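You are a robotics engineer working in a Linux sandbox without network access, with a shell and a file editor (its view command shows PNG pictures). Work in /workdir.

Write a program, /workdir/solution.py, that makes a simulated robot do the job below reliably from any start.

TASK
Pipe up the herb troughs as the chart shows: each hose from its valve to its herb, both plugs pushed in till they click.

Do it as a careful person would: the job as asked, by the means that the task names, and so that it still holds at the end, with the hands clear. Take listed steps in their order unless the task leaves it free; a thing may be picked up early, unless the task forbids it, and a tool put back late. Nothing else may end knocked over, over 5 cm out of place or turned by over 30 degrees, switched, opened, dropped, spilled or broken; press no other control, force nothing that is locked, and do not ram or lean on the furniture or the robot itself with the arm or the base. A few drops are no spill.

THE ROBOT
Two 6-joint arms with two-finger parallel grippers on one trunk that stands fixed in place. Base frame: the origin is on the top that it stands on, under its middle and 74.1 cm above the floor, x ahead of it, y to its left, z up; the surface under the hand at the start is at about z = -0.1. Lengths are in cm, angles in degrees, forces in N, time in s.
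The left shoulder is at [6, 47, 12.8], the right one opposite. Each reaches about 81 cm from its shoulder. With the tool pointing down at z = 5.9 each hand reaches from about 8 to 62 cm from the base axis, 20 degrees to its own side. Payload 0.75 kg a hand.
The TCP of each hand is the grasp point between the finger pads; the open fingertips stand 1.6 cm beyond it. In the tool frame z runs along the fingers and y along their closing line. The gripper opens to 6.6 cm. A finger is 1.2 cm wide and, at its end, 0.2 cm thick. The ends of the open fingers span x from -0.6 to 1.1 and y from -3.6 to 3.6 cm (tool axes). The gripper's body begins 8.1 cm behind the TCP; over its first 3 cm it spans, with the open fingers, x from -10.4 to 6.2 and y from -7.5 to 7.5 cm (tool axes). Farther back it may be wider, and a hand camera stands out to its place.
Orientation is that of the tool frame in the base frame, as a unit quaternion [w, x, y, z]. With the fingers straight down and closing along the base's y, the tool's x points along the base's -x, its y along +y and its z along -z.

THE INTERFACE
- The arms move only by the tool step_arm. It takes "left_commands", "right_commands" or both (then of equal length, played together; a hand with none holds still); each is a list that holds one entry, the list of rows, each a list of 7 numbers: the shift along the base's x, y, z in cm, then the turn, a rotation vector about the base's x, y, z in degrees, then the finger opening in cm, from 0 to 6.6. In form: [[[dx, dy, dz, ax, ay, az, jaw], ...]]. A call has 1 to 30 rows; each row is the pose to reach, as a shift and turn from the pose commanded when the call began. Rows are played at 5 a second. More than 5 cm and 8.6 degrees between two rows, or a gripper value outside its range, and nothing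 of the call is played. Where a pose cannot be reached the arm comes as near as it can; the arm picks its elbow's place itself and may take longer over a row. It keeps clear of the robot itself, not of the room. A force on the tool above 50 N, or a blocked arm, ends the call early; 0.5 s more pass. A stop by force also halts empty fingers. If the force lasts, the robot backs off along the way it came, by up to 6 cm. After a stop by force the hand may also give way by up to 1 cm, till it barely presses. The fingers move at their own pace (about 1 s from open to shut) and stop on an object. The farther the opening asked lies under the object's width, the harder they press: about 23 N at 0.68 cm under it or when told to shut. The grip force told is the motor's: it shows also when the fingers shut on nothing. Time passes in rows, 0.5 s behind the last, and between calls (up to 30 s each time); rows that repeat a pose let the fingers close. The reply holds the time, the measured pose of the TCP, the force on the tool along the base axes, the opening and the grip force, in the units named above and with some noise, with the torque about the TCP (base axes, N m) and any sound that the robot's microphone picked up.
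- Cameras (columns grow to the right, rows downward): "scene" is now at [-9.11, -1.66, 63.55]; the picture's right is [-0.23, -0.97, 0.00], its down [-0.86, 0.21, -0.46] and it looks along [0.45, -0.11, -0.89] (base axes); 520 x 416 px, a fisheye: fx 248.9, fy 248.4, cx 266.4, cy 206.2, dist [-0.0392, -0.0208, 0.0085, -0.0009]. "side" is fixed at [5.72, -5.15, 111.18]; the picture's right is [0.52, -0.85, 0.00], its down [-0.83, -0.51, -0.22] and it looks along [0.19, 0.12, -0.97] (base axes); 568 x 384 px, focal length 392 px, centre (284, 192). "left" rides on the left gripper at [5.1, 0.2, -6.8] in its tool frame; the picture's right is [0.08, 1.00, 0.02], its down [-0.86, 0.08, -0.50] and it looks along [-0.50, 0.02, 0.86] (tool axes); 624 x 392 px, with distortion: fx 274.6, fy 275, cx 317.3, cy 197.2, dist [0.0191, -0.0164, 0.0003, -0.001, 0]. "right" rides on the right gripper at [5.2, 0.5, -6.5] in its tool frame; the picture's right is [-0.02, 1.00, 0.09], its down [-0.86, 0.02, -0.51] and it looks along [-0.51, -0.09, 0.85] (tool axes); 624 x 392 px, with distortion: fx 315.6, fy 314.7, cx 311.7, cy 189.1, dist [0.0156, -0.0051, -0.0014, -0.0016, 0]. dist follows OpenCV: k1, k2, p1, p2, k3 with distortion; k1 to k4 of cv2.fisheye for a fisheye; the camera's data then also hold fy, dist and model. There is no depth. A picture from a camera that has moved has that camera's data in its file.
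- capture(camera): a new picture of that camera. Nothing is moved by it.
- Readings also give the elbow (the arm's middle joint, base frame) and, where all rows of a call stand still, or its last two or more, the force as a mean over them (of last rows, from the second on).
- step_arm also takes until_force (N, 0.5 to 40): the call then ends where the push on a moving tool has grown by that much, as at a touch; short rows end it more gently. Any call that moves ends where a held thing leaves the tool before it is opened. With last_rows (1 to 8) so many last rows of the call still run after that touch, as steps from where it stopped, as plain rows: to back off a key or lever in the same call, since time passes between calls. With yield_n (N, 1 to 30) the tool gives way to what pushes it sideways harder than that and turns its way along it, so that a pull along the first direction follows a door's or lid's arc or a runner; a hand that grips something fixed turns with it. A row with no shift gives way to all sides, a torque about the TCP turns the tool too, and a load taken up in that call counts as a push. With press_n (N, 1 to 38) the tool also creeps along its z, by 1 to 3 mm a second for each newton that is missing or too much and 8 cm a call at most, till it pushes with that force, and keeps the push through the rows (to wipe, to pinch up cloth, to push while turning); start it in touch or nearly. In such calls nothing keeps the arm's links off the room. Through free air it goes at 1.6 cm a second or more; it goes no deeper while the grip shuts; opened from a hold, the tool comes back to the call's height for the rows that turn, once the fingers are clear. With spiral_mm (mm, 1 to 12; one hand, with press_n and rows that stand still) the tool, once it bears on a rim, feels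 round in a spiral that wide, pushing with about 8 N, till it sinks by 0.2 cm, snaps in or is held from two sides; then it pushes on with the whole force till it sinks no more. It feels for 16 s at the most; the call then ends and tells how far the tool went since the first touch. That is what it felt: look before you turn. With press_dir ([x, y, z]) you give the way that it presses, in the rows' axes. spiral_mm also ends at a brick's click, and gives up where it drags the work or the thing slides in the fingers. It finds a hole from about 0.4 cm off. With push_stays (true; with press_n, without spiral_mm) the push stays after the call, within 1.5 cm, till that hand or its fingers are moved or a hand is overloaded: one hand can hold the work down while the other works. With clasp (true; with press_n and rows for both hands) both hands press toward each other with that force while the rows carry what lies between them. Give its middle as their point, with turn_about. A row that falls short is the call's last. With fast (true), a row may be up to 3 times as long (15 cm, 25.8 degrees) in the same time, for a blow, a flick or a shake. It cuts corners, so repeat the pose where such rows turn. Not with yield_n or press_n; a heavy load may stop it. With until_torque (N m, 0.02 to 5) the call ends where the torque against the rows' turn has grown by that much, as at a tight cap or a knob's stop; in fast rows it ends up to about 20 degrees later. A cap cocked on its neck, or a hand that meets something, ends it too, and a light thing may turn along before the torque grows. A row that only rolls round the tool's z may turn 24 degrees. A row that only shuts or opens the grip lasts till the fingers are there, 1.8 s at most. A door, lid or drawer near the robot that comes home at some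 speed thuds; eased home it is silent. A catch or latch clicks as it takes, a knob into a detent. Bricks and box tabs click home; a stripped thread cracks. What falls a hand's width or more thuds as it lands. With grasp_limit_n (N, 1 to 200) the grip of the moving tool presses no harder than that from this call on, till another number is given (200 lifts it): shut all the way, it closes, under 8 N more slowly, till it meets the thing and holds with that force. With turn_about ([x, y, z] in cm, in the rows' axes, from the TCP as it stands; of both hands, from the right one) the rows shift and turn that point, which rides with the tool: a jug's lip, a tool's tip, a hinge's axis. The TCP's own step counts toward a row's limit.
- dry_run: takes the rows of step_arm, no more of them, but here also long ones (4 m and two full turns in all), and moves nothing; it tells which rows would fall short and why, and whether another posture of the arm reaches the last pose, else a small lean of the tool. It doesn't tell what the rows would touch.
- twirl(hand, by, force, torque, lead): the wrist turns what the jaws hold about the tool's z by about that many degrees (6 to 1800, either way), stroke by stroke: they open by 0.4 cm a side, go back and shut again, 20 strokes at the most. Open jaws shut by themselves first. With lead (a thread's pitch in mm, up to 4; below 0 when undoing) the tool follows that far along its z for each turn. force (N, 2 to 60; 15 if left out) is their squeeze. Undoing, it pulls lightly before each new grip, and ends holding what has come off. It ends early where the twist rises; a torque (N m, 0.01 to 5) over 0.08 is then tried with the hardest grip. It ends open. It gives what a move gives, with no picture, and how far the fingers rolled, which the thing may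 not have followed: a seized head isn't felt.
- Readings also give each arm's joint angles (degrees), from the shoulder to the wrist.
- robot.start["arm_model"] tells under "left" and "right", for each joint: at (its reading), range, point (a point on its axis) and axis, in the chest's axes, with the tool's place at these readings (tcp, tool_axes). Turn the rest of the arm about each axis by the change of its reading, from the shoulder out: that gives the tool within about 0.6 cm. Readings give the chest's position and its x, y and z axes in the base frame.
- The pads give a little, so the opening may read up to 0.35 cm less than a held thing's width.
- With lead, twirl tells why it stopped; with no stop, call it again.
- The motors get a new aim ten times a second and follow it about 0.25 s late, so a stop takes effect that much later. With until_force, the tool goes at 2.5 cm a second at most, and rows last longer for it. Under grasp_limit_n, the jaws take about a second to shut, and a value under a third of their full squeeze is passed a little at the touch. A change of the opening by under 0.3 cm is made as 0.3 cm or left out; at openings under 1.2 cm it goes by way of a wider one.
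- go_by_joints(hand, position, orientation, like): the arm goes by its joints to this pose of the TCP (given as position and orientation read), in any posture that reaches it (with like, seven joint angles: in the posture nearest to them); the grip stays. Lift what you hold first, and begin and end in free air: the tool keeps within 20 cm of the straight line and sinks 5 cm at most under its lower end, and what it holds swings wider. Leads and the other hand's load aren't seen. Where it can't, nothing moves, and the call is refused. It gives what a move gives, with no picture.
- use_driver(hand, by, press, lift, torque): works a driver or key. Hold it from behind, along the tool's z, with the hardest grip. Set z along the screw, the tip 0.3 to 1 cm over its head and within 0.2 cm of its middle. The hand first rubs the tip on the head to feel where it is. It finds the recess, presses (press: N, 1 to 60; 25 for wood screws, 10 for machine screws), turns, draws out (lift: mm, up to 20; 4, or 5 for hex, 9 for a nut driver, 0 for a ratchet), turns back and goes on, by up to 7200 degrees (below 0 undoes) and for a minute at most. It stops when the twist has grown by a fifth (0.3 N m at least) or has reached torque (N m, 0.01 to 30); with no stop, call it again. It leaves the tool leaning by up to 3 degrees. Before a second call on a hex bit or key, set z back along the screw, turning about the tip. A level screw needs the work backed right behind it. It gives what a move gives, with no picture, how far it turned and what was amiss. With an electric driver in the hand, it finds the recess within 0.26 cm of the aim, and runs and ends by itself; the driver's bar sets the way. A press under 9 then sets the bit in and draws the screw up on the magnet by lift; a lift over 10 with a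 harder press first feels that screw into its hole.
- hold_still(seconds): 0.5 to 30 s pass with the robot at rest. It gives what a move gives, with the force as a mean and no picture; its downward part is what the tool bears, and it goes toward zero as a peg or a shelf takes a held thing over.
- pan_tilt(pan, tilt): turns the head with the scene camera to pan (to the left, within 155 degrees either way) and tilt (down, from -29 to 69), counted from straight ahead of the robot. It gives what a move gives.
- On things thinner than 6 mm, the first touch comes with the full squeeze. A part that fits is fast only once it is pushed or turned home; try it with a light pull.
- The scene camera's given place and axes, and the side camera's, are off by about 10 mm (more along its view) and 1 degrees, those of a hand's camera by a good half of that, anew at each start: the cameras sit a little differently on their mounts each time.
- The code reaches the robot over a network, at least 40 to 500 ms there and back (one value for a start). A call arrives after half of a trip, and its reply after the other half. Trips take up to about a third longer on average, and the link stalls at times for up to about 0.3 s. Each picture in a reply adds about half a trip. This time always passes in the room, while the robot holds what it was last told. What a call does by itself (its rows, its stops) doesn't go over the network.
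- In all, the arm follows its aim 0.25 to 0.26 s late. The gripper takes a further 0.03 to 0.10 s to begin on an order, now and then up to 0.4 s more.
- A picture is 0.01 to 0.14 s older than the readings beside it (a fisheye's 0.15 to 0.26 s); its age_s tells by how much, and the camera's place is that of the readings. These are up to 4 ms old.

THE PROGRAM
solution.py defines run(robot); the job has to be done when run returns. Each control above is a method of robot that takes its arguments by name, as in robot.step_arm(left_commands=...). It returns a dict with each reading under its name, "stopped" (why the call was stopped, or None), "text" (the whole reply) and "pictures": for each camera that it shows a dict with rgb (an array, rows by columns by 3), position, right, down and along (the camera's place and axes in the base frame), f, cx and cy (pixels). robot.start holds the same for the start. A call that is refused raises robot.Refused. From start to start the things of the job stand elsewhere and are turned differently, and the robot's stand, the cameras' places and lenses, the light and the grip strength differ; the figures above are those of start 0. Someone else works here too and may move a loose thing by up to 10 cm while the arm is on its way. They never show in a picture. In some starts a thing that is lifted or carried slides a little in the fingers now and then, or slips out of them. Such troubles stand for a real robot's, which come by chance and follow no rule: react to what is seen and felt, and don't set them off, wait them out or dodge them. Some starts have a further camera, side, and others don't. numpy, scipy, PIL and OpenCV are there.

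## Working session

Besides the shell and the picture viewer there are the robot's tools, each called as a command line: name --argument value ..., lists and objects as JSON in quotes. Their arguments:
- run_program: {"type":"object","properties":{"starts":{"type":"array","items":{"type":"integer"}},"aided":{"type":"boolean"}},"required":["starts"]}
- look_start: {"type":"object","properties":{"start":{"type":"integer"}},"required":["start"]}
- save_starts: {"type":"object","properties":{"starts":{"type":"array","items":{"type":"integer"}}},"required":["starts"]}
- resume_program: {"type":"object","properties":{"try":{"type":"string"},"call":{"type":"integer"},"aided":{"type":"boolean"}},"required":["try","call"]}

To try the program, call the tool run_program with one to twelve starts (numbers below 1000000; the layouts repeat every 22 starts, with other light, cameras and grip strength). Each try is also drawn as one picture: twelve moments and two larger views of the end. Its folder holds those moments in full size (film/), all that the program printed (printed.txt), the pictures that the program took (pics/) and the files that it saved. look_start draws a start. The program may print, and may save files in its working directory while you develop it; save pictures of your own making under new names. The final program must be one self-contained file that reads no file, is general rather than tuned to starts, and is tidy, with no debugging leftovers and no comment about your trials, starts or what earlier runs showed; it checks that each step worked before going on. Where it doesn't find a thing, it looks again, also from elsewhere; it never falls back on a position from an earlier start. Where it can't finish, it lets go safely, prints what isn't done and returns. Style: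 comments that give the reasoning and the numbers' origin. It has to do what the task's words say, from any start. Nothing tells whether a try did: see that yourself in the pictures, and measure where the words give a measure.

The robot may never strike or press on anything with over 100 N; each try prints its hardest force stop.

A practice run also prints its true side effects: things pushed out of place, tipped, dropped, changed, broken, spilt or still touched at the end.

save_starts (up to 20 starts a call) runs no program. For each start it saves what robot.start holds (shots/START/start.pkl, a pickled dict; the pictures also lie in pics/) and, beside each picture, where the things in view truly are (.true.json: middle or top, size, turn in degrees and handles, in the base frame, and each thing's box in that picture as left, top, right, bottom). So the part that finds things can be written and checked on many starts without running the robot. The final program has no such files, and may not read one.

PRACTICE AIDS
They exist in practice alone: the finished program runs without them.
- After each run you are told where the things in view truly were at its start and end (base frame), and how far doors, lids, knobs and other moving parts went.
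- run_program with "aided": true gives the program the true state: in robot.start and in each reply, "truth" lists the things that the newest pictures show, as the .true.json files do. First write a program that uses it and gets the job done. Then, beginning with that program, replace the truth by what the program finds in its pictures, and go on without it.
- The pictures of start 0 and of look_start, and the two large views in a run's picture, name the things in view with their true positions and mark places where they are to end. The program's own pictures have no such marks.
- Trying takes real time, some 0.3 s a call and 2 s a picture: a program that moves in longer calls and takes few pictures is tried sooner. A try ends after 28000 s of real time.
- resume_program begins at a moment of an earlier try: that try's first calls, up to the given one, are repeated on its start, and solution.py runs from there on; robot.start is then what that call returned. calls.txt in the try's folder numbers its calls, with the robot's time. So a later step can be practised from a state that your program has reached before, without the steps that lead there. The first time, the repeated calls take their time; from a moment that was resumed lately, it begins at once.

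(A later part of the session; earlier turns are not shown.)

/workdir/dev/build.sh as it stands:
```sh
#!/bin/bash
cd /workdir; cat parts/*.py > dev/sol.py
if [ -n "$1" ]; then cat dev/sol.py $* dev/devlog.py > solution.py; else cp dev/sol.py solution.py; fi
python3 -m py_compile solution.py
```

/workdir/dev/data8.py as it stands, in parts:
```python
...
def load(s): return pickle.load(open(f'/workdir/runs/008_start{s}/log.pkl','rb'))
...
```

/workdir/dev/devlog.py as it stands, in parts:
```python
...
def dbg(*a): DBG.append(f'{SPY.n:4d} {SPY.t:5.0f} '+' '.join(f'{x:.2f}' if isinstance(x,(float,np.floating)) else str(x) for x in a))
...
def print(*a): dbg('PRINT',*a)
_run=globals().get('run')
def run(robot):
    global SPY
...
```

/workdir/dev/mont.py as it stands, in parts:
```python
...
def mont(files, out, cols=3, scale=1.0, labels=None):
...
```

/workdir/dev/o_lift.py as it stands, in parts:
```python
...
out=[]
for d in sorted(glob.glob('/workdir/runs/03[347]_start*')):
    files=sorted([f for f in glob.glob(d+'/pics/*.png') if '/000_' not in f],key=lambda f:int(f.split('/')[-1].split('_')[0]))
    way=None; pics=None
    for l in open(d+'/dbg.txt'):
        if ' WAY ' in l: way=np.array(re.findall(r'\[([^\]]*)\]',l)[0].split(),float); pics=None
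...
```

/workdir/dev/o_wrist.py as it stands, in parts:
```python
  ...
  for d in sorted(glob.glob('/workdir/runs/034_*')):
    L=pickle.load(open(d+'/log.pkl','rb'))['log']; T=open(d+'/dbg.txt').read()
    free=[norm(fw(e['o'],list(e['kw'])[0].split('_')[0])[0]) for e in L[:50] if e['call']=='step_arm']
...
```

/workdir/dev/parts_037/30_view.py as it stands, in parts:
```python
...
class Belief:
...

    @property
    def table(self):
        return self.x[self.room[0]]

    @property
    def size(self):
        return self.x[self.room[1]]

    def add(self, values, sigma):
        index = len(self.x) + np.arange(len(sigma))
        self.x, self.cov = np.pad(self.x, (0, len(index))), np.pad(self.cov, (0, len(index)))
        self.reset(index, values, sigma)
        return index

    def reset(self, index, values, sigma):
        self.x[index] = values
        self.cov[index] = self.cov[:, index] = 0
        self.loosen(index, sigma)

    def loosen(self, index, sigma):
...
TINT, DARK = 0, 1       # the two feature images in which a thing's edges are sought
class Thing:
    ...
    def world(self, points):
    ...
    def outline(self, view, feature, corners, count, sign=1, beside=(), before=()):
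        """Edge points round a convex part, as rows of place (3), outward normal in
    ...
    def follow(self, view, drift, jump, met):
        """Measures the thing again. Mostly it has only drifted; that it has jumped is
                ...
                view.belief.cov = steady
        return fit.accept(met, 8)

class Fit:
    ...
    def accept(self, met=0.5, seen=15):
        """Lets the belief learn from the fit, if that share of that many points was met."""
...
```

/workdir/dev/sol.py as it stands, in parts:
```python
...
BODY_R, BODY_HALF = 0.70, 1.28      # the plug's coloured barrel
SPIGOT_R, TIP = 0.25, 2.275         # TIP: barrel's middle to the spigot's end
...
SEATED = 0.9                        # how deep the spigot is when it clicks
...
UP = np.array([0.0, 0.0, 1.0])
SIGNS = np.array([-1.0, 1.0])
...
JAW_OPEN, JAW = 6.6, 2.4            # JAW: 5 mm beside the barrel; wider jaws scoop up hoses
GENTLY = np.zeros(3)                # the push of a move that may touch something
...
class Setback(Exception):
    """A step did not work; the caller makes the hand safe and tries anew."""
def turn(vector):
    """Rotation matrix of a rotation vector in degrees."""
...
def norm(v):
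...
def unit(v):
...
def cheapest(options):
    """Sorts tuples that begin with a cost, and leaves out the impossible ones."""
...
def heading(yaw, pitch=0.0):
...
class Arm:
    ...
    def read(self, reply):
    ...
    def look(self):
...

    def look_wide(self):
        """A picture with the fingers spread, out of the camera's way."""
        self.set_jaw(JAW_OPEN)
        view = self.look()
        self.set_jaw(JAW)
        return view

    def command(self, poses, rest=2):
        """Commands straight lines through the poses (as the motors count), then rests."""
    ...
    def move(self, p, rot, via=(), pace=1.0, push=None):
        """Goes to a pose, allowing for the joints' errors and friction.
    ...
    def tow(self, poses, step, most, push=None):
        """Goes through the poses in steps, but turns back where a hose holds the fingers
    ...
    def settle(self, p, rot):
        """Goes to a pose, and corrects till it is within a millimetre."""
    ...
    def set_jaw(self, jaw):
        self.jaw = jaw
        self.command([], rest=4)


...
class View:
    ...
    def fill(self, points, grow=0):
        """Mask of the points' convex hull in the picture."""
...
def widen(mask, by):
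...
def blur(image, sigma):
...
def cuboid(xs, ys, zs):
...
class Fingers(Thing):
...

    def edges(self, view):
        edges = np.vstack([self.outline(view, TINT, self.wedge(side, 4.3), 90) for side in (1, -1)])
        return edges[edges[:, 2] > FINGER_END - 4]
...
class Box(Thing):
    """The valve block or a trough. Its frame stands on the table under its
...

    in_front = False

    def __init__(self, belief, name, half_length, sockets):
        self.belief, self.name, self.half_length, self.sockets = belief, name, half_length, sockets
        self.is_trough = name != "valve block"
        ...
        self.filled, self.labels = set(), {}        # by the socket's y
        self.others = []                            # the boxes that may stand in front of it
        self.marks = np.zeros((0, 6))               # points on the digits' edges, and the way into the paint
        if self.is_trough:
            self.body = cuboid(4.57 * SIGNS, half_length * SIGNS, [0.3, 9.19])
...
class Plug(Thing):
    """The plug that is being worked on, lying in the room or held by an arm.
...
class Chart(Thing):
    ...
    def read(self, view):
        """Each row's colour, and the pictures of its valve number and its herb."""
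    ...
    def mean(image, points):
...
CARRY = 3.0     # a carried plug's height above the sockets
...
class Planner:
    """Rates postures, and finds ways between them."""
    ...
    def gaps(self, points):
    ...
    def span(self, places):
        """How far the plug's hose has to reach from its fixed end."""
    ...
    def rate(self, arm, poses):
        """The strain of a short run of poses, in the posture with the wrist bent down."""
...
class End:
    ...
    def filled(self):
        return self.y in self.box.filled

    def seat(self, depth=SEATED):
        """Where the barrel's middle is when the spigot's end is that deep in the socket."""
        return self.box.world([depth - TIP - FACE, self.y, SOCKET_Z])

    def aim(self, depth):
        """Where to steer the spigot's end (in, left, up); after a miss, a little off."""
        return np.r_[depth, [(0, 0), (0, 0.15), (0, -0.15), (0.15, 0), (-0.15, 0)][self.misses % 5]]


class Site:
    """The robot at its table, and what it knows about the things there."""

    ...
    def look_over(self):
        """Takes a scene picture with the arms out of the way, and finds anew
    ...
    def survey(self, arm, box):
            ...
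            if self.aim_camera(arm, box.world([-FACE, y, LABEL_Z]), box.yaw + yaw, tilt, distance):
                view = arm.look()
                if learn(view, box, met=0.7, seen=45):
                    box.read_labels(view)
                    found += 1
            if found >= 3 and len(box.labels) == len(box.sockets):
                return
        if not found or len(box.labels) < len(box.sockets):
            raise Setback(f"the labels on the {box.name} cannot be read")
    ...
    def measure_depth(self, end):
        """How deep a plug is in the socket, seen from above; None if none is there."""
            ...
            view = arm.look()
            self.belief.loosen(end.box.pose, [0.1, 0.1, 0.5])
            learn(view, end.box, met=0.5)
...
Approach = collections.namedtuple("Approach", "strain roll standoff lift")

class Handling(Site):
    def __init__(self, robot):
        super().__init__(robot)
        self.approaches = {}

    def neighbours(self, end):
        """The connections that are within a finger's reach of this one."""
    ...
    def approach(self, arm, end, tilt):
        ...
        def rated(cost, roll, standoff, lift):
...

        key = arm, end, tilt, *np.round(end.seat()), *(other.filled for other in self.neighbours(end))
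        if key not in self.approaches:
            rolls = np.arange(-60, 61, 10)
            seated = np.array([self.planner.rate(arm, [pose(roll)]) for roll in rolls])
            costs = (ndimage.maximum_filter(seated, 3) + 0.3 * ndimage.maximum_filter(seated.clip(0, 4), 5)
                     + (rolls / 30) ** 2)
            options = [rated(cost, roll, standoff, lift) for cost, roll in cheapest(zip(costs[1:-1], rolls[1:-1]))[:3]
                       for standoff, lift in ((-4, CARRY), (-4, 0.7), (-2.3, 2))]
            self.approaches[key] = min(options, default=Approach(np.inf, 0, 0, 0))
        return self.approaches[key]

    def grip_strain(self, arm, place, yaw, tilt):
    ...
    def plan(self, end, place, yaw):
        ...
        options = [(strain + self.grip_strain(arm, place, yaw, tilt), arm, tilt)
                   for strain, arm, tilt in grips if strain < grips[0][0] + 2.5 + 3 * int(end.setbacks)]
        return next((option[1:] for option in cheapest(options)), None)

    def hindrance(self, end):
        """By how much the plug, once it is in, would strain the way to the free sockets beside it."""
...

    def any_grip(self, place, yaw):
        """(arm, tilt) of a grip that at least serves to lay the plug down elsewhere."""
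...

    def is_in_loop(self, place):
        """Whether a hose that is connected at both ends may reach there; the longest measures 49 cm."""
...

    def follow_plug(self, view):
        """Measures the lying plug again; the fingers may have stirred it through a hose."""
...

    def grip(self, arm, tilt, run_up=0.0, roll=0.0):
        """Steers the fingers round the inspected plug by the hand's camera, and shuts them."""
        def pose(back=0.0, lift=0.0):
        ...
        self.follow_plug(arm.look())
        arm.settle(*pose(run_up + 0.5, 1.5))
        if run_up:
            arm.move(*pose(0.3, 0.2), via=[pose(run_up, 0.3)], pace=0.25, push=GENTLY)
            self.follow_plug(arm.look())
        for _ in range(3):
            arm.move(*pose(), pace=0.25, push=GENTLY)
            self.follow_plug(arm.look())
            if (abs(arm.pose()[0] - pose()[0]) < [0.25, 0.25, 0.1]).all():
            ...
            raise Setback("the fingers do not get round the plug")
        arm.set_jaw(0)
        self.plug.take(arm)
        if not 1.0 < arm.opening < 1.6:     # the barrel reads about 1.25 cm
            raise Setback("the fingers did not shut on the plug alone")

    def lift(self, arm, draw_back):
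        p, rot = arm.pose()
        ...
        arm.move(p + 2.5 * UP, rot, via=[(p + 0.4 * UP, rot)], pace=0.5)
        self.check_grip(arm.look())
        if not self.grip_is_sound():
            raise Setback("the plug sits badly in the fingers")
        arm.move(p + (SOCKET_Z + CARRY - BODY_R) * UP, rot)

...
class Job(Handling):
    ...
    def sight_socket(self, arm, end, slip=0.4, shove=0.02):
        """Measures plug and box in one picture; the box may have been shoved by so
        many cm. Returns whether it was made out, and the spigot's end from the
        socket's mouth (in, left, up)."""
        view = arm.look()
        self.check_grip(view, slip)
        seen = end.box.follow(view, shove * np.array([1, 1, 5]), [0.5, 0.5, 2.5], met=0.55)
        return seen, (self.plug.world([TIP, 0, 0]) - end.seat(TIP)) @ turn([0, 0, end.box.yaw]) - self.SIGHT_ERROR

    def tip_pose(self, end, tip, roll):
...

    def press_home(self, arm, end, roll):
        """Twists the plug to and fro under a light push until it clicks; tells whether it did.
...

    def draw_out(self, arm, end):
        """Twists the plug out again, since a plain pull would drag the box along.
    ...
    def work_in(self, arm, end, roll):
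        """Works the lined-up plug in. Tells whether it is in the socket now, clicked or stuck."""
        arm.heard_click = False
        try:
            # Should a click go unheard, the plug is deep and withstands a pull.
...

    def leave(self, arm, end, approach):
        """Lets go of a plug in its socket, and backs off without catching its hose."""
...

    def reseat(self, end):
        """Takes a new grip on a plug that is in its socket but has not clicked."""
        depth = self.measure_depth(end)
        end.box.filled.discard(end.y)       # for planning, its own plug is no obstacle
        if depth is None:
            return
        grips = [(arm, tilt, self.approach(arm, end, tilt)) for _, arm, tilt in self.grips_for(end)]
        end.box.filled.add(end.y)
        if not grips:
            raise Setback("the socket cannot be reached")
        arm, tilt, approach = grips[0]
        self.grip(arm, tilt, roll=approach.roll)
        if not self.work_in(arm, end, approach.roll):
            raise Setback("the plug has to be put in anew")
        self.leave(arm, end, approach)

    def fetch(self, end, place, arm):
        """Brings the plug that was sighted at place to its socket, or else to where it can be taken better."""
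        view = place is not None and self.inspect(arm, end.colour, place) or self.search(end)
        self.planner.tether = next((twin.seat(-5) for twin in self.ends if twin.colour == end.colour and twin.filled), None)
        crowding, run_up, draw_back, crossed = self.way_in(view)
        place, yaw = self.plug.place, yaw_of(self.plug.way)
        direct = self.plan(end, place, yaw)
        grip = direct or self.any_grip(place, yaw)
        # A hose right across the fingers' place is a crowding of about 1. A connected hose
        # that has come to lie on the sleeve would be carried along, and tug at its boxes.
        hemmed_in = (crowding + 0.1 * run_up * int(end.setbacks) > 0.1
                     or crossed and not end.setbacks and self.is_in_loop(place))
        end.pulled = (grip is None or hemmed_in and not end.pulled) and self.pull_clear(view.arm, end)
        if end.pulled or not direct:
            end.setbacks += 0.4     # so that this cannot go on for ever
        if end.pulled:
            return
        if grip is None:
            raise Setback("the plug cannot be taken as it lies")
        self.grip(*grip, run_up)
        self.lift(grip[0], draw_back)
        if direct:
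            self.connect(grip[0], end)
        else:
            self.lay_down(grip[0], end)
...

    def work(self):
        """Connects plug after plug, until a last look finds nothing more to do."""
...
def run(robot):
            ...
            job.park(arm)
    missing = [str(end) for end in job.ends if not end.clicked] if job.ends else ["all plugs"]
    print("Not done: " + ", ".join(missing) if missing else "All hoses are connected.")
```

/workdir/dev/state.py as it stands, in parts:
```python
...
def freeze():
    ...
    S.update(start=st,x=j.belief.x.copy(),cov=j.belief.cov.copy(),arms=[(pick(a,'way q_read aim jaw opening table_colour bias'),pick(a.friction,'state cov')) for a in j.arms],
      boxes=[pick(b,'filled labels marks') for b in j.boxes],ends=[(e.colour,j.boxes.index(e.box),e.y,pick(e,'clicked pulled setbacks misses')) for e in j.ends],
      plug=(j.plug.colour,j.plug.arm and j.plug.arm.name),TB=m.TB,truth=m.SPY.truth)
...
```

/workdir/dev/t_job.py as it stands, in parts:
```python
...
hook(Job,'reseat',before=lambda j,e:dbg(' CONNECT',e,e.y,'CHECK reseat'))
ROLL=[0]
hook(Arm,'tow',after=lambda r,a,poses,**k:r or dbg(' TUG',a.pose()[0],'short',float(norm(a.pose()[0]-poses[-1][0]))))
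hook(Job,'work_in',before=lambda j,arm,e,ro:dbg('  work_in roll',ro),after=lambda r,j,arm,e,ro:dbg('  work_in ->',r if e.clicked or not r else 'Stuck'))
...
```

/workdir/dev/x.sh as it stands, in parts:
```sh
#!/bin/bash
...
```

```bash
cd /workdir; cat > /tmp/e1.py <<'E'
import sys; sys.path.insert(0,'dev'); from ed import *
sub(30,"return fit.accept(met, 8)","return fit.accept(met, 5)")
sub(40,'''        self.others = []                            # the boxes that may stand in front of it
''','''        self.others = []                            # the boxes that may stand in front of it
        self.home, self.aside = None, np.zeros(3)   # its pose when first touched; a wanted change from that
''')
sub(40,'''    def edges(self, view):
        edges = [self.outline(view, TINT, self.body, 70)]''','''    @property
    def way_back(self):
        """The change of pose that brings it to where it should be."""
        return np.zeros(3) if self.home is None else self.home + self.aside - self.belief.x[self.pose]

    @property
    def stray(self):
        return norm(self.way_back / self.SWAY)

    @contextlib.contextmanager
    def supposed(self, change):
        """Plans as if its pose were changed."""
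        self.belief.x[self.pose] += change
        yield
        self.belief.x[self.pose] -= change

    def edges(self, view):
        edges = [self.outline(view, TINT, self.body, 70)]''')
sub(40,'''    in_front = False

    def __init__(self, belief, name, half''','''    in_front = False
    SWAY = np.array([1.0, 1.0, 5.0])    # the changes of x, y and yaw that move its ends by a centimetre

    def __init__(self, belief, name, half''')
sub(60,"self.belief.loosen(end.box.pose, [0.1, 0.1, 0.5])","self.belief.loosen(end.box.pose, 0.1 * Box.SWAY)")
sub(60,"end.box.follow(view, shove * np.array([1, 1, 5]), [0.5, 0.5, 2.5], met=0.55)","end.box.follow(view, shove * Box.SWAY, 0.5 * Box.SWAY, met=0.55)")
sub(60,"        self.approaches = {}\n","        self.approaches, self.planned_for = {}, 0.0     # kept while the boxes stay in these poses\n")
sub(60,'''        key = arm, end, tilt, *np.round(end.seat()), *(other''','''        poses = np.array([self.belief.x[box.pose] for box in self.boxes])
        if (abs(poses - self.planned_for) > 0.5 * Box.SWAY).any():
            self.approaches, self.planned_for = {}, poses
        key = arm, end, tilt, *(other''')
sub(60,"grips[0][0] + 2.5 + 3 * int(end.setbacks)]","grips[0][0] + max(2.5, 3 * end.setbacks - 3)]")
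span(60,'''    def hindrance(self, end):''','''    def any_grip(''','''    def least_strain(self, end):
        return min([self.BARRED] + [grip[0] for grip in self.grips_for(end)])

    def hindrance(self, end):
        """By how much the plug, once it is in, would strain the way to the free sockets beside it."""
        free = [other for other in self.neighbours(end) if not other.filled]
        with end.supposed(filled=True):
            hindered = sum(map(self.least_strain, free))
        return hindered - sum(map(self.least_strain, free))

''')
sub(60,'''class Handling(Site):
''','''class Handling(Site):
    BARRED = 20     # the strain counted for a socket that no hand can get at

''')
sub(60,'''        return self.y in self.box.filled
''','''        return self.y in self.box.filled

    @filled.setter
    def filled(self, filled):
        (self.box.filled.add if filled else self.box.filled.discard)(self.y)

    @contextlib.contextmanager
    def supposed(self, filled):
        """Plans as if the socket were filled, or free."""
        truly, self.filled = self.filled, filled
        yield
        self.filled = truly
''')
span(60,'''        if key not in self.approaches:
''','''        return self.approaches[key]''','''        if key not in self.approaches:
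            with end.supposed(filled=False):
                rolls = np.arange(-60, 61, 10)
                seated = np.array([self.planner.rate(arm, [pose(roll)]) for roll in rolls])
                costs = (ndimage.maximum_filter(seated, 3) + 0.3 * ndimage.maximum_filter(seated.clip(0, 4), 5)
                         + (rolls / 30) ** 2)
                options = [rated(cost, roll, standoff, lift) for cost, roll in cheapest(zip(costs[1:-1], rolls[1:-1]))[:3]
                           for standoff, lift in ((-4, CARRY), (-4, 0.7), (-2.3, 2))]
            self.approaches[key] = min(options, default=Approach(np.inf, 0, 0, 0))
''')
span(60,'''    def is_in_loop(''','''    def follow_plug(''','')
span(60,'''        # A hose right across the fingers' place''','''        end.pulled = (grip''','''        # A hose right across the fingers' place is a crowding of about 1. One that
        # merely crosses the plug mostly slides off, so that gets a try.
        hemmed_in = crowding > 0.1 or end.setbacks >= 1 and (crossed or run_up > 1)
''')
sub(60,"self.grip(*grip, run_up)\n","self.grip(*grip, run_up, crowded=crowding > 0.1)\n")
sub(60,'''def grip(self, arm, tilt, run_up=0.0, roll=0.0):
        """Steers the fingers round the inspected plug by the hand's camera, and shuts them."""''','''def grip(self, arm, tilt, run_up=0.0, roll=0.0, crowded=False):
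        """Steers the fingers round the inspected plug by the hand's camera, and shuts them.
        Among hoses they come down hardly wider than the barrel, so as to part them from it."""''')
sub(60,'''        arm.settle(*pose(run_up + 0.5, 1.5))
        if run_up:
            arm.move(*pose(0.3, 0.2), via=[pose(run_up, 0.3)], pace=0.25, push=GENTLY)
            self.follow_plug(arm.look())
''','''        arm.settle(*pose(run_up + 0.5, 1.5))
        if run_up or crowded:
            with arm.opened(2 * BODY_R + 0.3 if crowded else JAW):
                arm.move(*pose(run_up, 0.3), pace=0.25, push=GENTLY)
            arm.move(*pose(min(run_up, 0.3), 0.2), pace=0.25, push=GENTLY)
            self.follow_plug(arm.look())
''')
sub(20,'''    def look_wide(self):
        """A picture with the fingers spread, out of the camera's way."""
        self.set_jaw(JAW_OPEN)
        view = self.look()
        self.set_jaw(JAW)
        return view
''','''    def look_wide(self):
        """A picture with the fingers spread, out of the camera's way."""
        with self.opened(JAW_OPEN):
            return self.look()
''')
sub(20,'''        self.jaw = jaw
        self.command([], rest=4)
''','''        if jaw != self.jaw:
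            self.jaw = jaw
            self.command([], rest=4)

    @contextlib.contextmanager
    def opened(self, jaw):
        """Has the fingers at another opening than the usual one for a while."""
        try:
            yield self.set_jaw(jaw)
        finally:
            self.set_jaw(JAW)
''')
sub(60,'''        arm.set_jaw(0)
        try:
            arm.tow([(p0 + UP, r0), (p1 + UP, r1)], step=1.3, most=2.5, push=GENTLY)
        finally:
            arm.set_jaw(JAW)
''','''        with arm.opened(0):
            arm.tow([(p0 + UP, r0), (p1 + UP, r1)], step=1.3, most=2.5, push=GENTLY)
''')
sub(60,'''        return seen, (self.plug.world([TIP, 0, 0]) - end.seat(TIP)) @ turn([0, 0, end.box.yaw]) - self.SIGHT_ERROR
''','''        return seen, self.tip(end)

    def tip(self, end):
        """The spigot's end from the socket's mouth: in, left, up."""
        return (self.plug.world([TIP, 0, 0]) - end.seat(TIP)) @ turn([0, 0, end.box.yaw]) - self.SIGHT_ERROR
''')
sub(60,'''many cm. Returns whether it was made out, and the spigot's end from the
        socket's mouth (in, left, up)."""''','''many cm. Returns whether it was made out, and where the spigot's end is."""''')
span(60,'''    def press_home(''','''    def draw_out(''','''    def draw_box(self, arm, end, roll):
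        """Slides the box to where it should be by the held plug, which sticks in its
        socket even half way in, as long as it is not twisted."""
        box = end.box
        for _ in range(2 + int(box.stray / 0.4)):
            tip, seat, step = self.tip(end), end.seat(), box.way_back * 0.7 / max(box.stray, 0.7)
            with box.supposed(step):
                pose, way = self.tip_pose(end, tip, roll), unit(end.seat() - seat)
                is_free = self.planner.rate(arm, [pose]) < np.inf
            if box.stray < 0.5 or tip[0] < 0.15 or not is_free:
                return
            arm.move(*pose, pace=0.3, push=2 * way)
            # The box has come as far as the plug.
            self.belief.x[box.pose] += step
            self.belief.x[box.pose[:2]] += (turn([0, 0, box.yaw]) @ (self.tip(end) - tip))[:2]
            self.sight_socket(arm, end, slip=1.0, shove=0.15)

    def press_home(self, arm, end, roll):
        """Twists the plug to and fro under a light push until it clicks; tells whether it did.

        A straight push takes about 15 N. A box may give way at half of that, and
        once it has slid by half a centimetre it goes on sliding at 3 N; the other
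        hand cannot reach the troughs to hold them. Twisted, the plug creeps in at
        2 to 5 N. So the push grows only while the plug sticks and the box stands,
        and a box that has slid all the same is drawn back.
        """
        push, deepest, blind, least_stray = 2.0, -1.0, 0, np.inf
        hand, seat = arm.pose()[0], end.seat()
        for step in range(70):
            seen, tip = self.sight_socket(arm, end, slip=1.0, shove=0.04 + 0.5 * norm(arm.pose()[0] - hand))
            if end.box.stray > 1.5 and tip[0] > 0.3:
                self.draw_box(arm, end, roll)
                tip, seat = self.tip(end), end.seat()
            inside, hand, blind = tip[0] > 0.1, arm.pose()[0], 0 if seen else blind + 1
            least_stray = min(least_stray, end.box.stray)
            shoved = end.box.stray - least_stray > (3.0 if inside else 1.5)
            missed = norm(tip[1:]) > 0.4 or not inside and push > (5.5 if tip[0] > -0.1 else 3.5)
            at_stop = tip[0] > SEATED + 0.3 or tip[0] > SEATED - 0.1 and push > 7
            if arm.heard_click or missed or shoved or at_stop or blind > 2:
                break
            if (end.seat() - seat) @ heading(end.box.yaw) > 0.17:
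                push, seat = max(push - 1.5, 1.5), end.seat()
            elif tip[0] < deepest + 0.03:
                push += 0.5 if push < 4 else 0.3
            deepest = max(deepest, tip[0])
            # Once the socket holds the spigot's end, the hand lines up with that, or it would wedge it.
            # The first twists are small, to let it find the mouth.
            aim = tip + [0.05, 0, 0] if inside else end.aim(0.1)
            self.twist(arm, self.tip_pose(end, aim, roll), (22 if inside or step > 1 else 8) * (-1) ** step, push)
        return arm.heard_click

''')
span(60,'''        arm.heard_click = False
        try:''','''    def leave(''','''        arm.heard_click, end.filled = end.clicked, False    # for planning, its own plug is no obstacle
        if end.box.home is None:
            end.box.home = self.belief.x[end.box.pose]
        try:
            # Should a click go unheard, the plug is deep and withstands a pull.
            depth = SEATED if self.press_home(arm, end, roll) else self.draw_out(arm, end)
            end.clicked = depth > SEATED - 0.2
        except Setback as setback:      # leave it, rather than drag the box about by it
            print(f"{end}: {setback}")
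            depth, end.clicked = self.tip(end)[0], arm.heard_click
        end.filled = end.clicked or depth > 0.1
        return end.filled

''')
span(60,'''    def reseat(''','''    def fetch(''','''    def reseat(self, end):
        """Takes a new grip on a plug in its socket, which has not clicked or whose box has strayed."""
        if self.measure_depth(end) is None:
            end.filled = end.clicked
            raise Setback("the plug is not to be seen in its socket")
        grips = self.grips_for(end)
        if not grips:
            raise Setback("the socket cannot be reached")
        _, arm, tilt = grips[0]
        approach = self.approach(arm, end, tilt)
        self.grip(arm, tilt, roll=approach.roll)
        if not self.work_in(arm, end, approach.roll):
            raise Setback("the plug has to be put in anew")
        self.leave(arm, end, approach)

    def make_room(self, ends):
        """Chooses a small shift of a box that opens the way to its sockets, which another box bars."""
        def strain(aside):
            with box.supposed(box.way_back - box.aside + aside):
                if Planner(box.others, self.chart, self.plug).gaps(box.world(rim)).min() < 0.7:
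                    return np.inf
                return sum(self.least_strain(end) for end in ends if end.box is box) + 0.3 * norm(aside / Box.SWAY)

        box = ends[0].box
        rim = cuboid(4.8 * SIGNS, (box.half_length + 0.7) * np.linspace(-1, 1, 15), [1])
        box.aside = min(cuboid([0, -3, 3], [0, -3, 3], [0, -12, 12, -24, 24]), key=strain)
        ends[0].setbacks += 2

    def handle(self):
        """The connection by whose plug a box that has strayed can best be drawn back, if any."""
        options = []
        for box in self.boxes:
            ends = [end for end in self.ends if end.box is box and end.clicked and end.setbacks < self.PATIENCE]
            if box.stray > 2.5:
                before = [(self.least_strain(end), end.seat()) for end in ends]
                with box.supposed(box.way_back):
                    options += [(strain + self.least_strain(end) + end.setbacks - norm(end.seat() - seat), end)
                                for end, (strain, seat) in zip(ends, before) if strain < self.BARRED]
        return next((option[1] for option in cheapest(options)), None)

''')
span(60,'''    def work(self):''','''def run(robot):''','''    def attempt(self, step, end, *arguments):
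        """Takes a step for one connection, and frees the hand if it fails."""
        try:
            step(end, *arguments)
        except Setback as setback:
            print(f"{end}: {setback}")
            end.setbacks += 1
            if self.plug.arm and end.filled:
                self.let_go(self.plug.arm)
            elif self.plug.arm:
                self.lay_down(self.plug.arm, end)

    def work(self):
        """Connects plug after plug, until a last look finds nothing more to do."""
        checked = False
        for _ in range(70):
            self.look_over()
            ends = [end for end in self.ends if not end.clicked and end.setbacks < self.PATIENCE]
            for box in set(self.boxes) - {end.box for end in ends}:
                box.aside = np.zeros(3)
            handle, unlatched = self.handle(), [end for end in ends if end.filled]
            reachable = [end for end in ends if self.grips_for(end)]
            if unlatched:
                self.attempt(self.reseat, unlatched[0])
            elif handle:
                handle.setbacks += 3
                self.attempt(self.reseat, handle)
            elif reachable:
                self.attempt(self.fetch, *self.next_step(reachable))
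            elif ends:
                self.make_room(ends)
            elif checked:
                return
            else:
                self.check_plugs()
            checked = not (ends or handle)


''')
sub(60,'''    missing = [str(end) for end in job.ends if not end.clicked] if job.ends else ["all plugs"]
''','''    missing = [str(end) for end in job.ends if not end.clicked] if job.ends else ["all plugs"]
    missing += [f"putting the {box.name} back" for box in job.boxes if box.stray > 5]
''')
E
python3 /tmp/e1.py; sed -n 330,365p parts/30_view.py; ls dump/bar*; cat /tmp/bar.log
```

```text
    def values(self, index):
        """What the fit makes of some of the belief's entries."""
        x = self.belief.x.copy()
        x[self.index] = self.prior + self.root @ self.z
        return x[index]

    def accept(self, met=0.5, seen=15):
        """Lets the belief learn from the fit, if that share of that many points was met."""
        if self.met < met or self.seen < seen:
            return False
        gain = np.linalg.solve(self.root, self.belief.cov[self.index]).T
        self.belief.x += gain @ self.z
        self.belief.cov -= gain @ (np.eye(len(self.z)) - np.linalg.inv(self.information)) @ gain.T
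        self.belief.cov = (self.belief.cov + self.belief.cov.T) / 2
        self.view.place()
        return True


def best_fit(view, thing):
    """Fits the thing, searching anew while the fit is poor."""
    fits = [Fit(view, thing)]
    while len(fits) < 4 and fits[-1].met < 0.8:
        fits.append(Fit(view, thing, len(fits)))
    return max(fits, key=lambda fit: fit.worth)


def learn(view, thing, met=0.6, seen=15):
    """Tells whether the thing was found; if so, the belief has learnt from it."""
    return best_fit(view, thing).accept(met, seen)

ls: cannot access 'dump/bar*': No such file or directory
```

```bash
cd /workdir; ps aux | grep o_bar | head -3; sleep 240; ls dump/bar*; cat /tmp/bar.log
```

```text
agent    11784  0.0  0.0   3528  2380 ?        S    22:57   0:00 xargs -P1 -n1 python3 dev/o_bar.py
agent    11825  0.0  0.0   4320  2668 ?        S    22:58   0:00 grep o_bar
dump/bar_037_start55.pkl
```

```bash
cd /workdir; sed -i "s/'filled labels marks'/'filled labels marks home aside'/" dev/state.py; python3 - <<'E'
s=open('/workdir/dev/t_job.py').read()
s=s.replace("ROLL=[0]\n","""hook(Job,'draw_box',before=lambda j,a,e,r:dbg('CHECK draw_box',e,e.box.way_back),after=lambda r,j,a,e,ro:dbg('CHECK drawn',e.box.way_back,berr(e.box)))
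hook(Job,'make_room',after=lambda r,j,es:dbg('CHECK room',es[0],es[0].box.aside))
""")
open('/workdir/dev/t_job.py','w').write(s)
E
python3 dev/state.py 037_start39 185; cat > dev/t_x.py <<'E'
def test(robot):
    j=restore(robot); e=the_end(j,'ov'); arm=j.plug.arm; ap=Approach(0,40,-4,3)
    for _ in range(2):
        j.line_up(arm,e,ap)
        if j.work_in(arm,e,40): break
        e.misses+=1
E
dev/x.sh
```

```text
ok ('orange', 'right')
```

resume_program --try "037_start39" --call 185 --aided true

```text
start 39: the program ran to its end; ended at 460 s after 70 calls; force stops 0; side effects: drip orange hose a is still touched; picture: runs/038_start39/film.png
truly, at the start (base frame, cm): drip hose with red plugs middle [28.3, 36.8, 0.2]; red hose plug middle [39.4, 34.3, 0.5], turned -131.0 degrees; red hose plug middle [37.7, 28.3, 0.5], turned -112.0 degrees; drip hose with blue plugs middle [30.4, 14.7, 0.2]; blue hose plug middle [37.2, 26.1, 0.5], turned -58.0 degrees; blue hose plug middle [44.6, 12.9, 0.5], turned -77.0 degrees; drip hose with yellow plugs middle [26.6, -2.3, 0.2]; yellow hose plug middle [34.9, 7.6, 0.5], turned -64.0 degrees; yellow hose plug middle [39.4, -1.8, 0.5], turned -64.0 degrees; drip hose with white plugs middle [20.5, -4.3, 0.3]; white hose plug middle [32.9, -1.2, 0.6], turned -98.0 degrees; white hose plug middle [30.9, -12.6, 0.5], turned -108.0 degrees; drip hose with orange plugs middle [18.2, -15.5, 0.2]; orange hose plug middle [29.6, -15.2, 0.5], turned -119.0 degrees; orange hose plug middle [28.9, -23.4, 0.5], turned -104.0 degrees; long herb trough middle [44.3, -24.7, 6.3], turned -88.0 degrees
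truly, at the end (base frame, cm): drip hose with red plugs middle [28.3, 36.8, 0.2]; red hose plug middle [39.4, 34.3, 0.5], turned -131.0 degrees; red hose plug middle [37.7, 28.3, 0.5], turned -112.0 degrees; drip hose with blue plugs middle [30.4, 14.7, 0.2]; blue hose plug middle [37.2, 26.1, 0.5], turned -58.0 degrees; blue hose plug middle [44.6, 12.9, 0.5], turned -77.0 degrees; drip hose with yellow plugs middle [26.6, -2.3, 0.2]; yellow hose plug middle [34.9, 7.6, 0.5], turned -64.0 degrees; yellow hose plug middle [39.4, -1.8, 0.5], turned -64.0 degrees; drip hose with white plugs middle [20.5, -4.4, 0.3]; white hose plug middle [32.9, -1.2, 0.6], turned -99.0 degrees; white hose plug middle [31.1, -12.1, 0.5], turned -104.0 degrees; drip hose with orange plugs middle [36.2, -14.4, 3.5]; orange hose plug middle [46.9, -0.4, 5.2], turned -128.0 degrees; orange hose plug middle [38.7, -32.3, 4.3], turned -91.0 degrees; valve block middle [59.1, -0.4, 4.5], turned -126.0 degrees
```

```bash
cd /workdir; python3 dev/ins.py 38; dev/xo.sh ' fit |moveerr|twist' | sed 's/  */ /g' | head -90
```

```text
_start39
  11   r40 (-3,-9) (-3,-10) -1 1 -0 0 2 1 2 1 1 1 1 1 1 1 2 1 0 -1 -1 -0  F 4.0 False
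  62   r40 (8,9) (7,8) -2 -0 -1 -2  F 2.0 False
 2 312 sight [-3.48 0.07 -0.18] true [-3.54 0.17 -0.18] yaw 0 pitch 1
 4 313 sight [-2.37 -0.15 -0.31] true [-2.41 0.01 -0.32] yaw 0 pitch 0
 6 315 sight [-1.42 -0.23 -0.24] true [-1.49 -0.08 -0.22] yaw 0 pitch 0
 8 316 sight [-0.95 0.12 0.14] true [-1.06 0.19 0.18] yaw 0 pitch 0
 10 318 sight [-0.43 -0.03 -0.09] true [-0.5 0.04 -0.02] yaw 0 pitch 0
 11 320 work_in roll 40
 12 320 sight [-0.13 -0.03 -0.1 ] true [-0.22 0.04 -0.12] yaw 0 pitch 0
 15 328 sight [ 0.13 -0.03 -0.05] true [-0.01 -0.04 -0.02] yaw 0 pitch 0
 17 334 sight [-0.05 -0.18 0.07] true [-0.08 -0.15 0.08] yaw -1 pitch 0
 19 340 sight [ 0.05 -0.09 -0.02] true [-0.01 -0.08 -0.02] yaw -1 pitch 0
 21 346 sight [ 0.16 -0.02 0.01] true [ 0.13 -0.04 -0.02] yaw 0 pitch 0
 23 352 sight [ 0.1 -0.07 0.03] true [ 0.06 -0.11 0.08] yaw 0 pitch 0
 25 358 sight [ 0.16 -0.02 0.02] true [ 0.08 0.11 -0.02] yaw -1 pitch 0
 27 364 sight [ 0.09 -0.08 -0.05] true [-0.07 0.01 -0.02] yaw 0 pitch 0
 29 371 sight [ 0.12 -0.05 0.02] true [0.07 0. 0.08] yaw 0 pitch 0
 31 377 sight [ 0.07 -0.11 -0.03] true [-0. -0.06 -0.02] yaw 0 pitch 0
 33 383 sight [ 0.12 -0.07 0.01] true [ 0.14 -0.07 -0.02] yaw 0 pitch 0
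 35 389 sight [ 0.1 -0.07 -0.06] true [ 0.07 -0.14 -0.02] yaw 0 pitch 0
 37 395 sight [ 0.13 -0.02 0.05] true [ 0.14 -0.07 0.08] yaw 0 pitch 0
 39 401 sight [ 0.09 -0.08 0.03] true [ 0. -0.13 0.08] yaw -1 pitch 0
 41 407 sight [ 0.18 -0.02 0.02] true [ 0.08 -0.06 0.08] yaw -1 pitch 0
 43 413 sight [ 0.1 0.06 -0.04] true [ 0.02 0.01 -0.02] yaw -3 pitch 0
 45 419 sight [0.04 0.05 0.06] true [0.02 0.01 0.08] yaw -2 pitch 0
 47 425 sight [-0.07 -0.17 -0.03] true [ 0.01 -0.05 -0.02] yaw 0 pitch 0
 49 431 sight [-0.1 -0.04 0.13] true [-0.06 0.02 0.18] yaw 0 pitch 0
 50 431 sight [-0.05 -0.01 0.13] true [-0.06 0.02 0.18] yaw 0 pitch 0
 51 433 work_in -> False
 53 434 sight [-3.54 -0.07 0.28] true [-3.55 -0.11 0.28] yaw 0 pitch 0
 55 436 sight [-2.43 -0.03 0.02] true [-2.48 -0.01 -0.02] yaw 0 pitch 0
 57 438 sight [-1.42 0.11 0.1 ] true [-1.4 0.13 0.08] yaw 1 pitch 0
 59 439 sight [-0.9 0.16 0.1 ] true [-0.9 0.15 0.08] yaw 1 pitch 0
 61 441 sight [-0.46 0.08 0.09] true [-0.48 0.11 0.08] yaw 1 pitch 0
 62 442 work_in roll 40
 63 442 sight [-0.15 0.07 0.08] true [-0.12 0.14 0.08] yaw 1 pitch 0
 66 450 sight [-0.03 0.05 0.12] true [-0.03 0.15 0.18] yaw -2 pitch 0
 68 457 sight [-0.1 0.07 0.46] true [-0.18 0.17 0.48] yaw -1 pitch 0
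 69 457 sight [-0.15 0.04 0.47] true [-0.18 0.17 0.48] yaw -1 pitch 0
 70 460 work_in -> False
 70 460 END cpu 7.38 pics 34
```

```bash
cd /workdir; cat > dev/o_cyc.py <<'E'
"""o_cyc.py RUNDIR a b arm boxinitial: per twist: push, residual force (box frame), true box move"""
import sys,re,pickle,glob; sys.path.insert(0,'/workdir/dev')
from sol import *
np.set_printoptions(suppress=True,linewidth=200,precision=2)
d=glob.glob('/workdir/runs/'+sys.argv[1])[0]; a,b=int(sys.argv[2]),int(sys.argv[3]); name=sys.argv[4]
L=pickle.load(open(d+'/log.pkl','rb'))['log']; T={}; S={}
for l in open(d+'/dbg.txt'):
    if ' twist ' in l: T[int(l.split()[0])]=' '.join(l.split()[3:])
    if ' sight ' in l: S[int(l.split()[0])]=re.sub(' +',' ',l.split('sight')[1].strip())
c0=None
for e in L:
    if a<=e['n']<=b and e['call']=='capture' and e['n'] in S:
        t=[t for t in e['o'].get('truth',[]) if t['name'].startswith(name) and 'hose' not in t['name']]; s=''
        if t:
            c=np.r_[t[0]['centre'],t[0]['yaw']]
            if c0 is None: c0=c; R=turn([0,0,c[3]+90])
            s=np.r_[((c-c0)[:3]@R)[:2],(c-c0)[3]].round(1)
        print(e['n'],s,S[e['n']].replace('0.','.'),'|',T.get(e['n'],''))
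E
python3 dev/o_cyc.py 038_x39 10 70 v
```

```text
10 [0. 0. 0.] [-.43 -.03 -.09] true [-.5 .04 -.02] yaw 0 pitch 0 | 
12 [0. 0. 0.] [-.13 -.03 -.1 ] true [-.22 .04 -.12] yaw 0 pitch 0 | 8 2.00
15 [0. 0. 0.] [ .13 -.03 -.05] true [-.01 -.04 -.02] yaw 0 pitch 0 | -22 2.00
17 [0. 0. 0.] [-.05 -.18 .07] true [-.08 -.15 .08] yaw -1 pitch 0 | 22 2.50
19 [0. 0. 0.] [ .05 -.09 -.02] true [-.01 -.08 -.02] yaw -1 pitch 0 | -22 3.00
21 [0. 0. 0.] [ .16 -.02 .01] true [ .13 -.04 -.02] yaw 0 pitch 0 | 22 3.00
23 [ 0.1 -0.1  0. ] [ .1 -.07 .03] true [ .06 -.11 .08] yaw 0 pitch 0 | -22 3.50
25 [ 0.1 -0.1  1. ] [ .16 -.02 .02] true [ .08 .11 -.02] yaw -1 pitch 0 | 22 2.00
27 [ 0.1 -0.1  1. ] [ .09 -.08 -.05] true [-.07 .01 -.02] yaw 0 pitch 0 | -22 2.50
29 [ 0.1 -0.1  1. ] [ .12 -.05 .02] true [.07 . .08] yaw 0 pitch 0 | 22 3.00
31 [ 0.1 -0.1  1. ] [ .07 -.11 -.03] true [-. -.06 -.02] yaw 0 pitch 0 | -22 3.50
33 [ 0.3 -0.1  1. ] [ .12 -.07 .01] true [ .14 -.07 -.02] yaw 0 pitch 0 | 22 2.00
35 [ 0.3 -0.1  1. ] [ .1 -.07 -.06] true [ .07 -.14 -.02] yaw 0 pitch 0 | -22 2.50
37 [ 0.3 -0.1  1. ] [ .13 -.02 .05] true [ .14 -.07 .08] yaw 0 pitch 0 | 22 3.00
39 [ 0.3 -0.1  2. ] [ .09 -.08 .03] true [ . -.13 .08] yaw -1 pitch 0 | -22 3.50
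41 [ 0.3 -0.2  2. ] [ .18 -.02 .02] true [ .08 -.06 .08] yaw -1 pitch 0 | 22 4.00
43 [ 0.7 -0.3  4. ] [ .1 .06 -.04] true [ .02 .01 -.02] yaw -3 pitch 0 | -22 2.50
45 [ 0.8 -0.4  5. ] [.04 .05 .06] true [.02 .01 .08] yaw -2 pitch 0 | 22 1.50
47 [ 0.8 -0.4  5. ] [-.07 -.17 -.03] true [ .01 -.05 -.02] yaw 0 pitch 0 | -22 2.00
49 [ 0.9 -0.4  5. ] [-.1 -.04 .13] true [-.06 .02 .18] yaw 0 pitch 0 | 
50 [ 0.9 -0.4  5. ] [-.05 -.01 .13] true [-.06 .02 .18] yaw 0 pitch 0 | 
53 [ 0.9 -0.4  5. ] [-3.54 -.07 .28] true [-3.55 -.11 .28] yaw 0 pitch 0 | 
55 [ 0.9 -0.4  5. ] [-2.43 -.03 .02] true [-2.48 -.01 -.02] yaw 0 pitch 0 | 
57 [ 0.9 -0.4  5. ] [-1.42 .11 .1 ] true [-1.4 .13 .08] yaw 1 pitch 0 | 
59 [ 0.9 -0.4  5. ] [-.9 .16 .1 ] true [-.9 .15 .08] yaw 1 pitch 0 | 
61 [ 0.9 -0.4  5. ] [-.46 .08 .09] true [-.48 .11 .08] yaw 1 pitch 0 | 
63 [ 0.9 -0.4  5. ] [-.15 .07 .08] true [-.12 .14 .08] yaw 1 pitch 0 | 8 2.00
66 [ 1.1 -0.4  7. ] [-.03 .05 .12] true [-.03 .15 .18] yaw -2 pitch 0 | -8 1.50
68 [ 1.3 -0.4  8. ] [-.1 .07 .46] true [-.18 .17 .48] yaw -1 pitch 0 | 
69 [ 1.3 -0.4  8. ] [-.15 .04 .47] true [-.18 .17 .48] yaw -1 pitch 0 | 
```

```bash
cd /workdir
ls dump/bar*; cat /tmp/bar.log; ps aux | grep o_bar | wc -l; grep -n "def " parts/60_job.py | sed -n 28,70p | cut -c1-110
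```

```text
dump/bar_034_start38.pkl
dump/bar_037_start23.pkl
dump/bar_037_start37.pkl
dump/bar_037_start38.pkl
dump/bar_037_start39.pkl
dump/bar_037_start42.pkl
dump/bar_037_start55.pkl
dump/bar_037_start62.pkl
EXC
1
274:        def rated(cost, roll, standoff, lift):
295:    def grip_strain(self, arm, place, yaw, tilt):
299:    def grips_for(self, end):
306:    def plan(self, end, place, yaw):
314:    def least_strain(self, end):
317:    def hindrance(self, end):
324:    def any_grip(self, place, yaw):
330:    def in_the_way(self, view):
338:    def way_in(self, view):
355:    def follow_plug(self, view):
360:    def check_grip(self, view, slip=1.0):
367:    def grip_is_sound(self):
373:    def grip(self, arm, tilt, run_up=0.0, roll=0.0, crowded=False):
376:        def pose(back=0.0, lift=0.0):
404:    def lift(self, arm, draw_back):
413:    def plug_pose(self, place, yaw, roll=0.0):
419:    def carry(self, arm, end, goal):
426:    def let_go(self, arm):
432:    def spot_cost(self, spots, yaw):
438:    def carry_to_free_spot(self, arm, end):
459:    def lay_down(self, arm, end):
471:    def hose_grips(self, view):
487:    def plan_pull(self, view, end):
489:        def hand(place, yaw, tilt):
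515:    def pull_clear(self, arm, end):
541:    def sight_socket(self, arm, end, slip=0.4, shove=0.02):
549:    def tip(self, end):
553:    def tip_pose(self, end, tip, roll):
557:    def line_up(self, arm, end, approach):
574:    def twist(self, arm, pose, most, push):
578:        def rolled(angle):
581:        def is_free(angle):
595:    def draw_box(self, arm, end, roll):
612:    def press_home(self, arm, end, roll):
646:    def draw_out(self, arm, end):
659:    def work_in(self, arm, end, roll):
674:    def leave(self, arm, end, approach):
683:    def connect(self, arm, end):
701:    def reseat(self, end):
716:    def make_room(self, ends):
718:        def strain(aside):
729:    def handle(self):
741:    def fetch(self, end, place, arm):
```

```bash
cd /workdir; cat > dev/o_bar2.py <<'E'
import sys,glob,pickle; sys.path.insert(0,'/workdir/dev')
from sol import *; from mont import mont
R=[]
for f in sorted(glob.glob('/workdir/dump/bar_*')):
    for o in pickle.load(open(f,'rb')):
        m=~widen(~o['BARREL'],2)&~widen(o['SLEEVE']|o['HOSE'],2); v=blur(o['rgb'].astype('f').max(axis=2),1)
        if m.sum()<10: print('none',f,o['n']); continue
        s=(v[m]<.3*np.percentile(v[m],85)).mean(); im=np.uint8(255*np.clip(o['rgb'].astype('f')/1.5,0,1)**.6)[...,::-1].copy()
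        cv2.drawContours(im,cv2.findContours(np.uint8(m),0,1)[0],-1,(0,255,0)); R.append((s,f[-6:-4]+'@'+str(o['n']),cv2.resize(im,(100,120))))
R.sort(key=lambda r:-r[0]); print(len(R),' '.join(f'{r[0]:.2f}' for r in R[:30]))
mont([r[2] for r in R[:10]],'/workdir/view/a.png',10,1.6,[f'{r[1]} {r[0]:.2f}' for r in R[:10]])
E
dev/build.sh; python3 dev/o_bar2.py
```

```text
99 0.55 0.52 0.45 0.41 0.28 0.26 0.24 0.23 0.21 0.16 0.15 0.14 0.13 0.11 0.11 0.11 0.10 0.10 0.09 0.09 0.08 0.08 0.08 0.07 0.07 0.07 0.07 0.06 0.06 0.06
```

View /workdir/view/a.png

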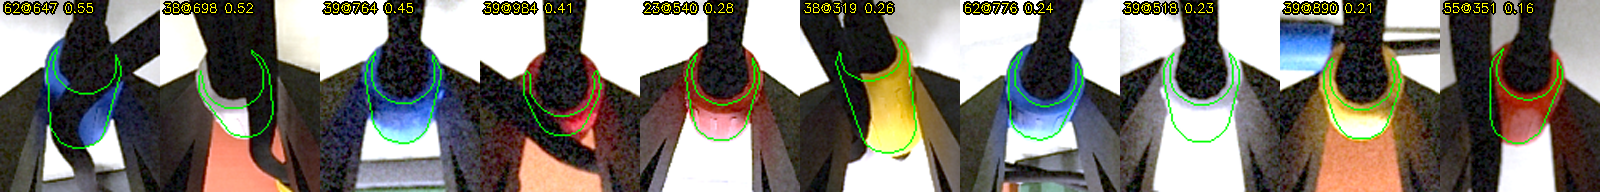

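```bash
cd /workdir; for k in "1.5*np.median(v[o['SLEEVE']])" "1.25*np.median(v[o['SLEEVE']])+.02" "2*np.median(v[o['SLEEVE']])" ".14"; do python3 - "$k" <<'E'
import sys
s=open('/workdir/dev/o_bar2.py').read().replace(".3*np.percentile(v[m],85)",sys.argv[1]).replace("f'{r[0]:.2f}' for r in R[:30]","f'{r[1]}:{r[0]:.2f}' for r in R[:11]")
exec(s)
E
done
```

```text
99 38@698:0.44 62@647:0.42 39@984:0.33 38@319:0.19 55@351:0.09 39@1114:0.03 62@66:0.01 37@64:0.01 38@64:0.00 38@117:0.00 38@190:0.00
99 38@698:0.47 62@647:0.44 39@984:0.33 38@319:0.20 55@351:0.09 39@1114:0.03 37@64:0.02 62@66:0.01 38@468:0.00 38@470:0.00 37@616:0.00
99 38@698:0.47 62@647:0.46 39@984:0.35 38@319:0.20 55@351:0.11 39@1114:0.05 37@64:0.03 62@66:0.02 39@764:0.00 42@64:0.00 37@616:0.00
99 62@647:0.51 38@698:0.49 39@984:0.35 38@319:0.22 55@351:0.12 37@64:0.06 37@616:0.05 39@1114:0.05 62@66:0.03 37@153:0.03 38@540:0.02
```

```bash
cd /workdir; cat > /tmp/e2.py <<'E'
import sys; sys.path.insert(0,'dev'); from ed import *
sub(60,'''    def grip(self, arm, tilt,''','''    def is_snagged(self, view):
        """Whether another hose lies across the held barrel: even in the deepest shade
        no more than 3 % of that is about as black as its sleeve."""
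        barrel, sleeve, hose = (view.fill(self.plug.world(part)) for part in (Plug.BARREL, Plug.SLEEVE, Plug.HOSE))
        value, shown = blur(view.rgb.max(axis=2), 1), ~widen(~barrel | sleeve | hose, 2)
        return sleeve.any() and (value[shown] < 1.5 * np.median(value[sleeve])).sum() > 0.06 * shown.sum()

    def grip(self, arm, tilt,''')
sub(60,'''        self.check_grip(arm.look())
        if not self.grip_is_sound():
            raise Setback("the plug sits badly in the fingers")
''','''        view = arm.look()
        self.check_grip(view)
        if not self.grip_is_sound():
            raise Setback("the plug sits badly in the fingers")
        if self.is_snagged(view):
            raise Setback("another hose has got between the fingers")
''')
E
python3 /tmp/e2.py; python3 dev/state.py 037_start55 370; grep -m1 -n "short trough ok" runs/037_start55/dbg.txt | cut -c1-200; cat > dev/t_x.py <<'E'
def test(robot):
    j=restore(robot); j.boxes[1].home=np.array([50.4,27.,1.]); f=j.fetch; n=[0]
    def g(*a):
        n[0]+=1
        if n[0]>2 or the_end(j,'rs').clicked: raise RuntimeError('enough')
        f(*a)
    j.fetch=g; j.work()
E
dev/x.sh
```

```text
ok ('red', None)
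12:  21    31       fit p5 short trough ok 0.91/70 z0.5 err [-0.76  0.    0.44  0.27] size 1.034/1.029
```

resume_program --try "037_start55" --call 370 --aided true

```text
start 55: the program ran to its end; ended at 928 s after 120 calls; force stops 0; side effects: none; picture: runs/039_start55/film.png
truly, at the start (base frame, cm): drip hose with red plugs middle [26.6, 37.6, -0.3]; red hose plug middle [40.4, 40.7, -0.1], turned -96.0 degrees; red hose plug middle [35.4, 32.1, 0.0], turned -90.0 degrees; drip hose with blue plugs middle [27.9, 25.9, -0.3]; blue hose plug middle [40.2, 23.5, -0.1], turned -127.0 degrees; blue hose plug middle [34.9, 14.5, -0.1], turned -126.0 degrees; drip hose with yellow plugs middle [25.3, -6.2, -0.5]; yellow hose plug middle [37.2, -1.2, -0.1], turned -91.0 degrees; yellow hose plug middle [37.0, -11.6, -0.1], turned -91.0 degrees; drip hose with white plugs middle [21.4, -2.9, -0.3]; white hose plug middle [33.6, 2.7, -0.1], turned -89.0 degrees; white hose plug middle [32.8, -8.1, -0.1], turned -86.0 degrees; drip hose with orange plugs middle [18.1, -22.8, -0.5]; orange hose plug middle [32.2, -19.8, -0.1], turned -96.0 degrees; orange hose plug middle [26.9, -31.3, -0.1], turned -104.0 degrees; valve block middle [49.7, 2.1, 4.0], turned -114.0 degrees
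truly, at the end (base frame, cm): drip hose with red plugs middle [32.4, 18.5, 1.1]; red hose plug middle [45.1, 22.0, 3.8], turned -84.0 degrees; red hose plug middle [36.5, 24.2, 0.2], turned -30.0 degrees; drip hose with blue plugs middle [38.1, 17.8, 2.5]; blue hose plug middle [44.1, 30.7, 3.8], turned -81.0 degrees; blue hose plug middle [44.1, 4.6, 3.8], turned -114.0 degrees; drip hose with yellow plugs middle [32.7, -21.4, 0.7]; yellow hose plug middle [35.8, -4.5, -0.1], turned -25.0 degrees; yellow hose plug middle [45.1, -23.0, 3.8], turned -38.0 degrees; drip hose with white plugs middle [40.4, -15.1, 3.5]; white hose plug middle [42.5, 0.9, 3.9], turned -111.0 degrees; white hose plug middle [51.3, -27.8, 3.9], turned -38.0 degrees; drip hose with orange plugs middle [18.1, -22.8, -0.5]; orange hose plug middle [32.2, -19.8, -0.1], turned -96.0 degrees; orange hose plug middle [26.9, -31.3, -0.1], turned -104.0 degrees; short herb trough middle [50.7, 27.1, 5.7], turned -84.0 degrees
```

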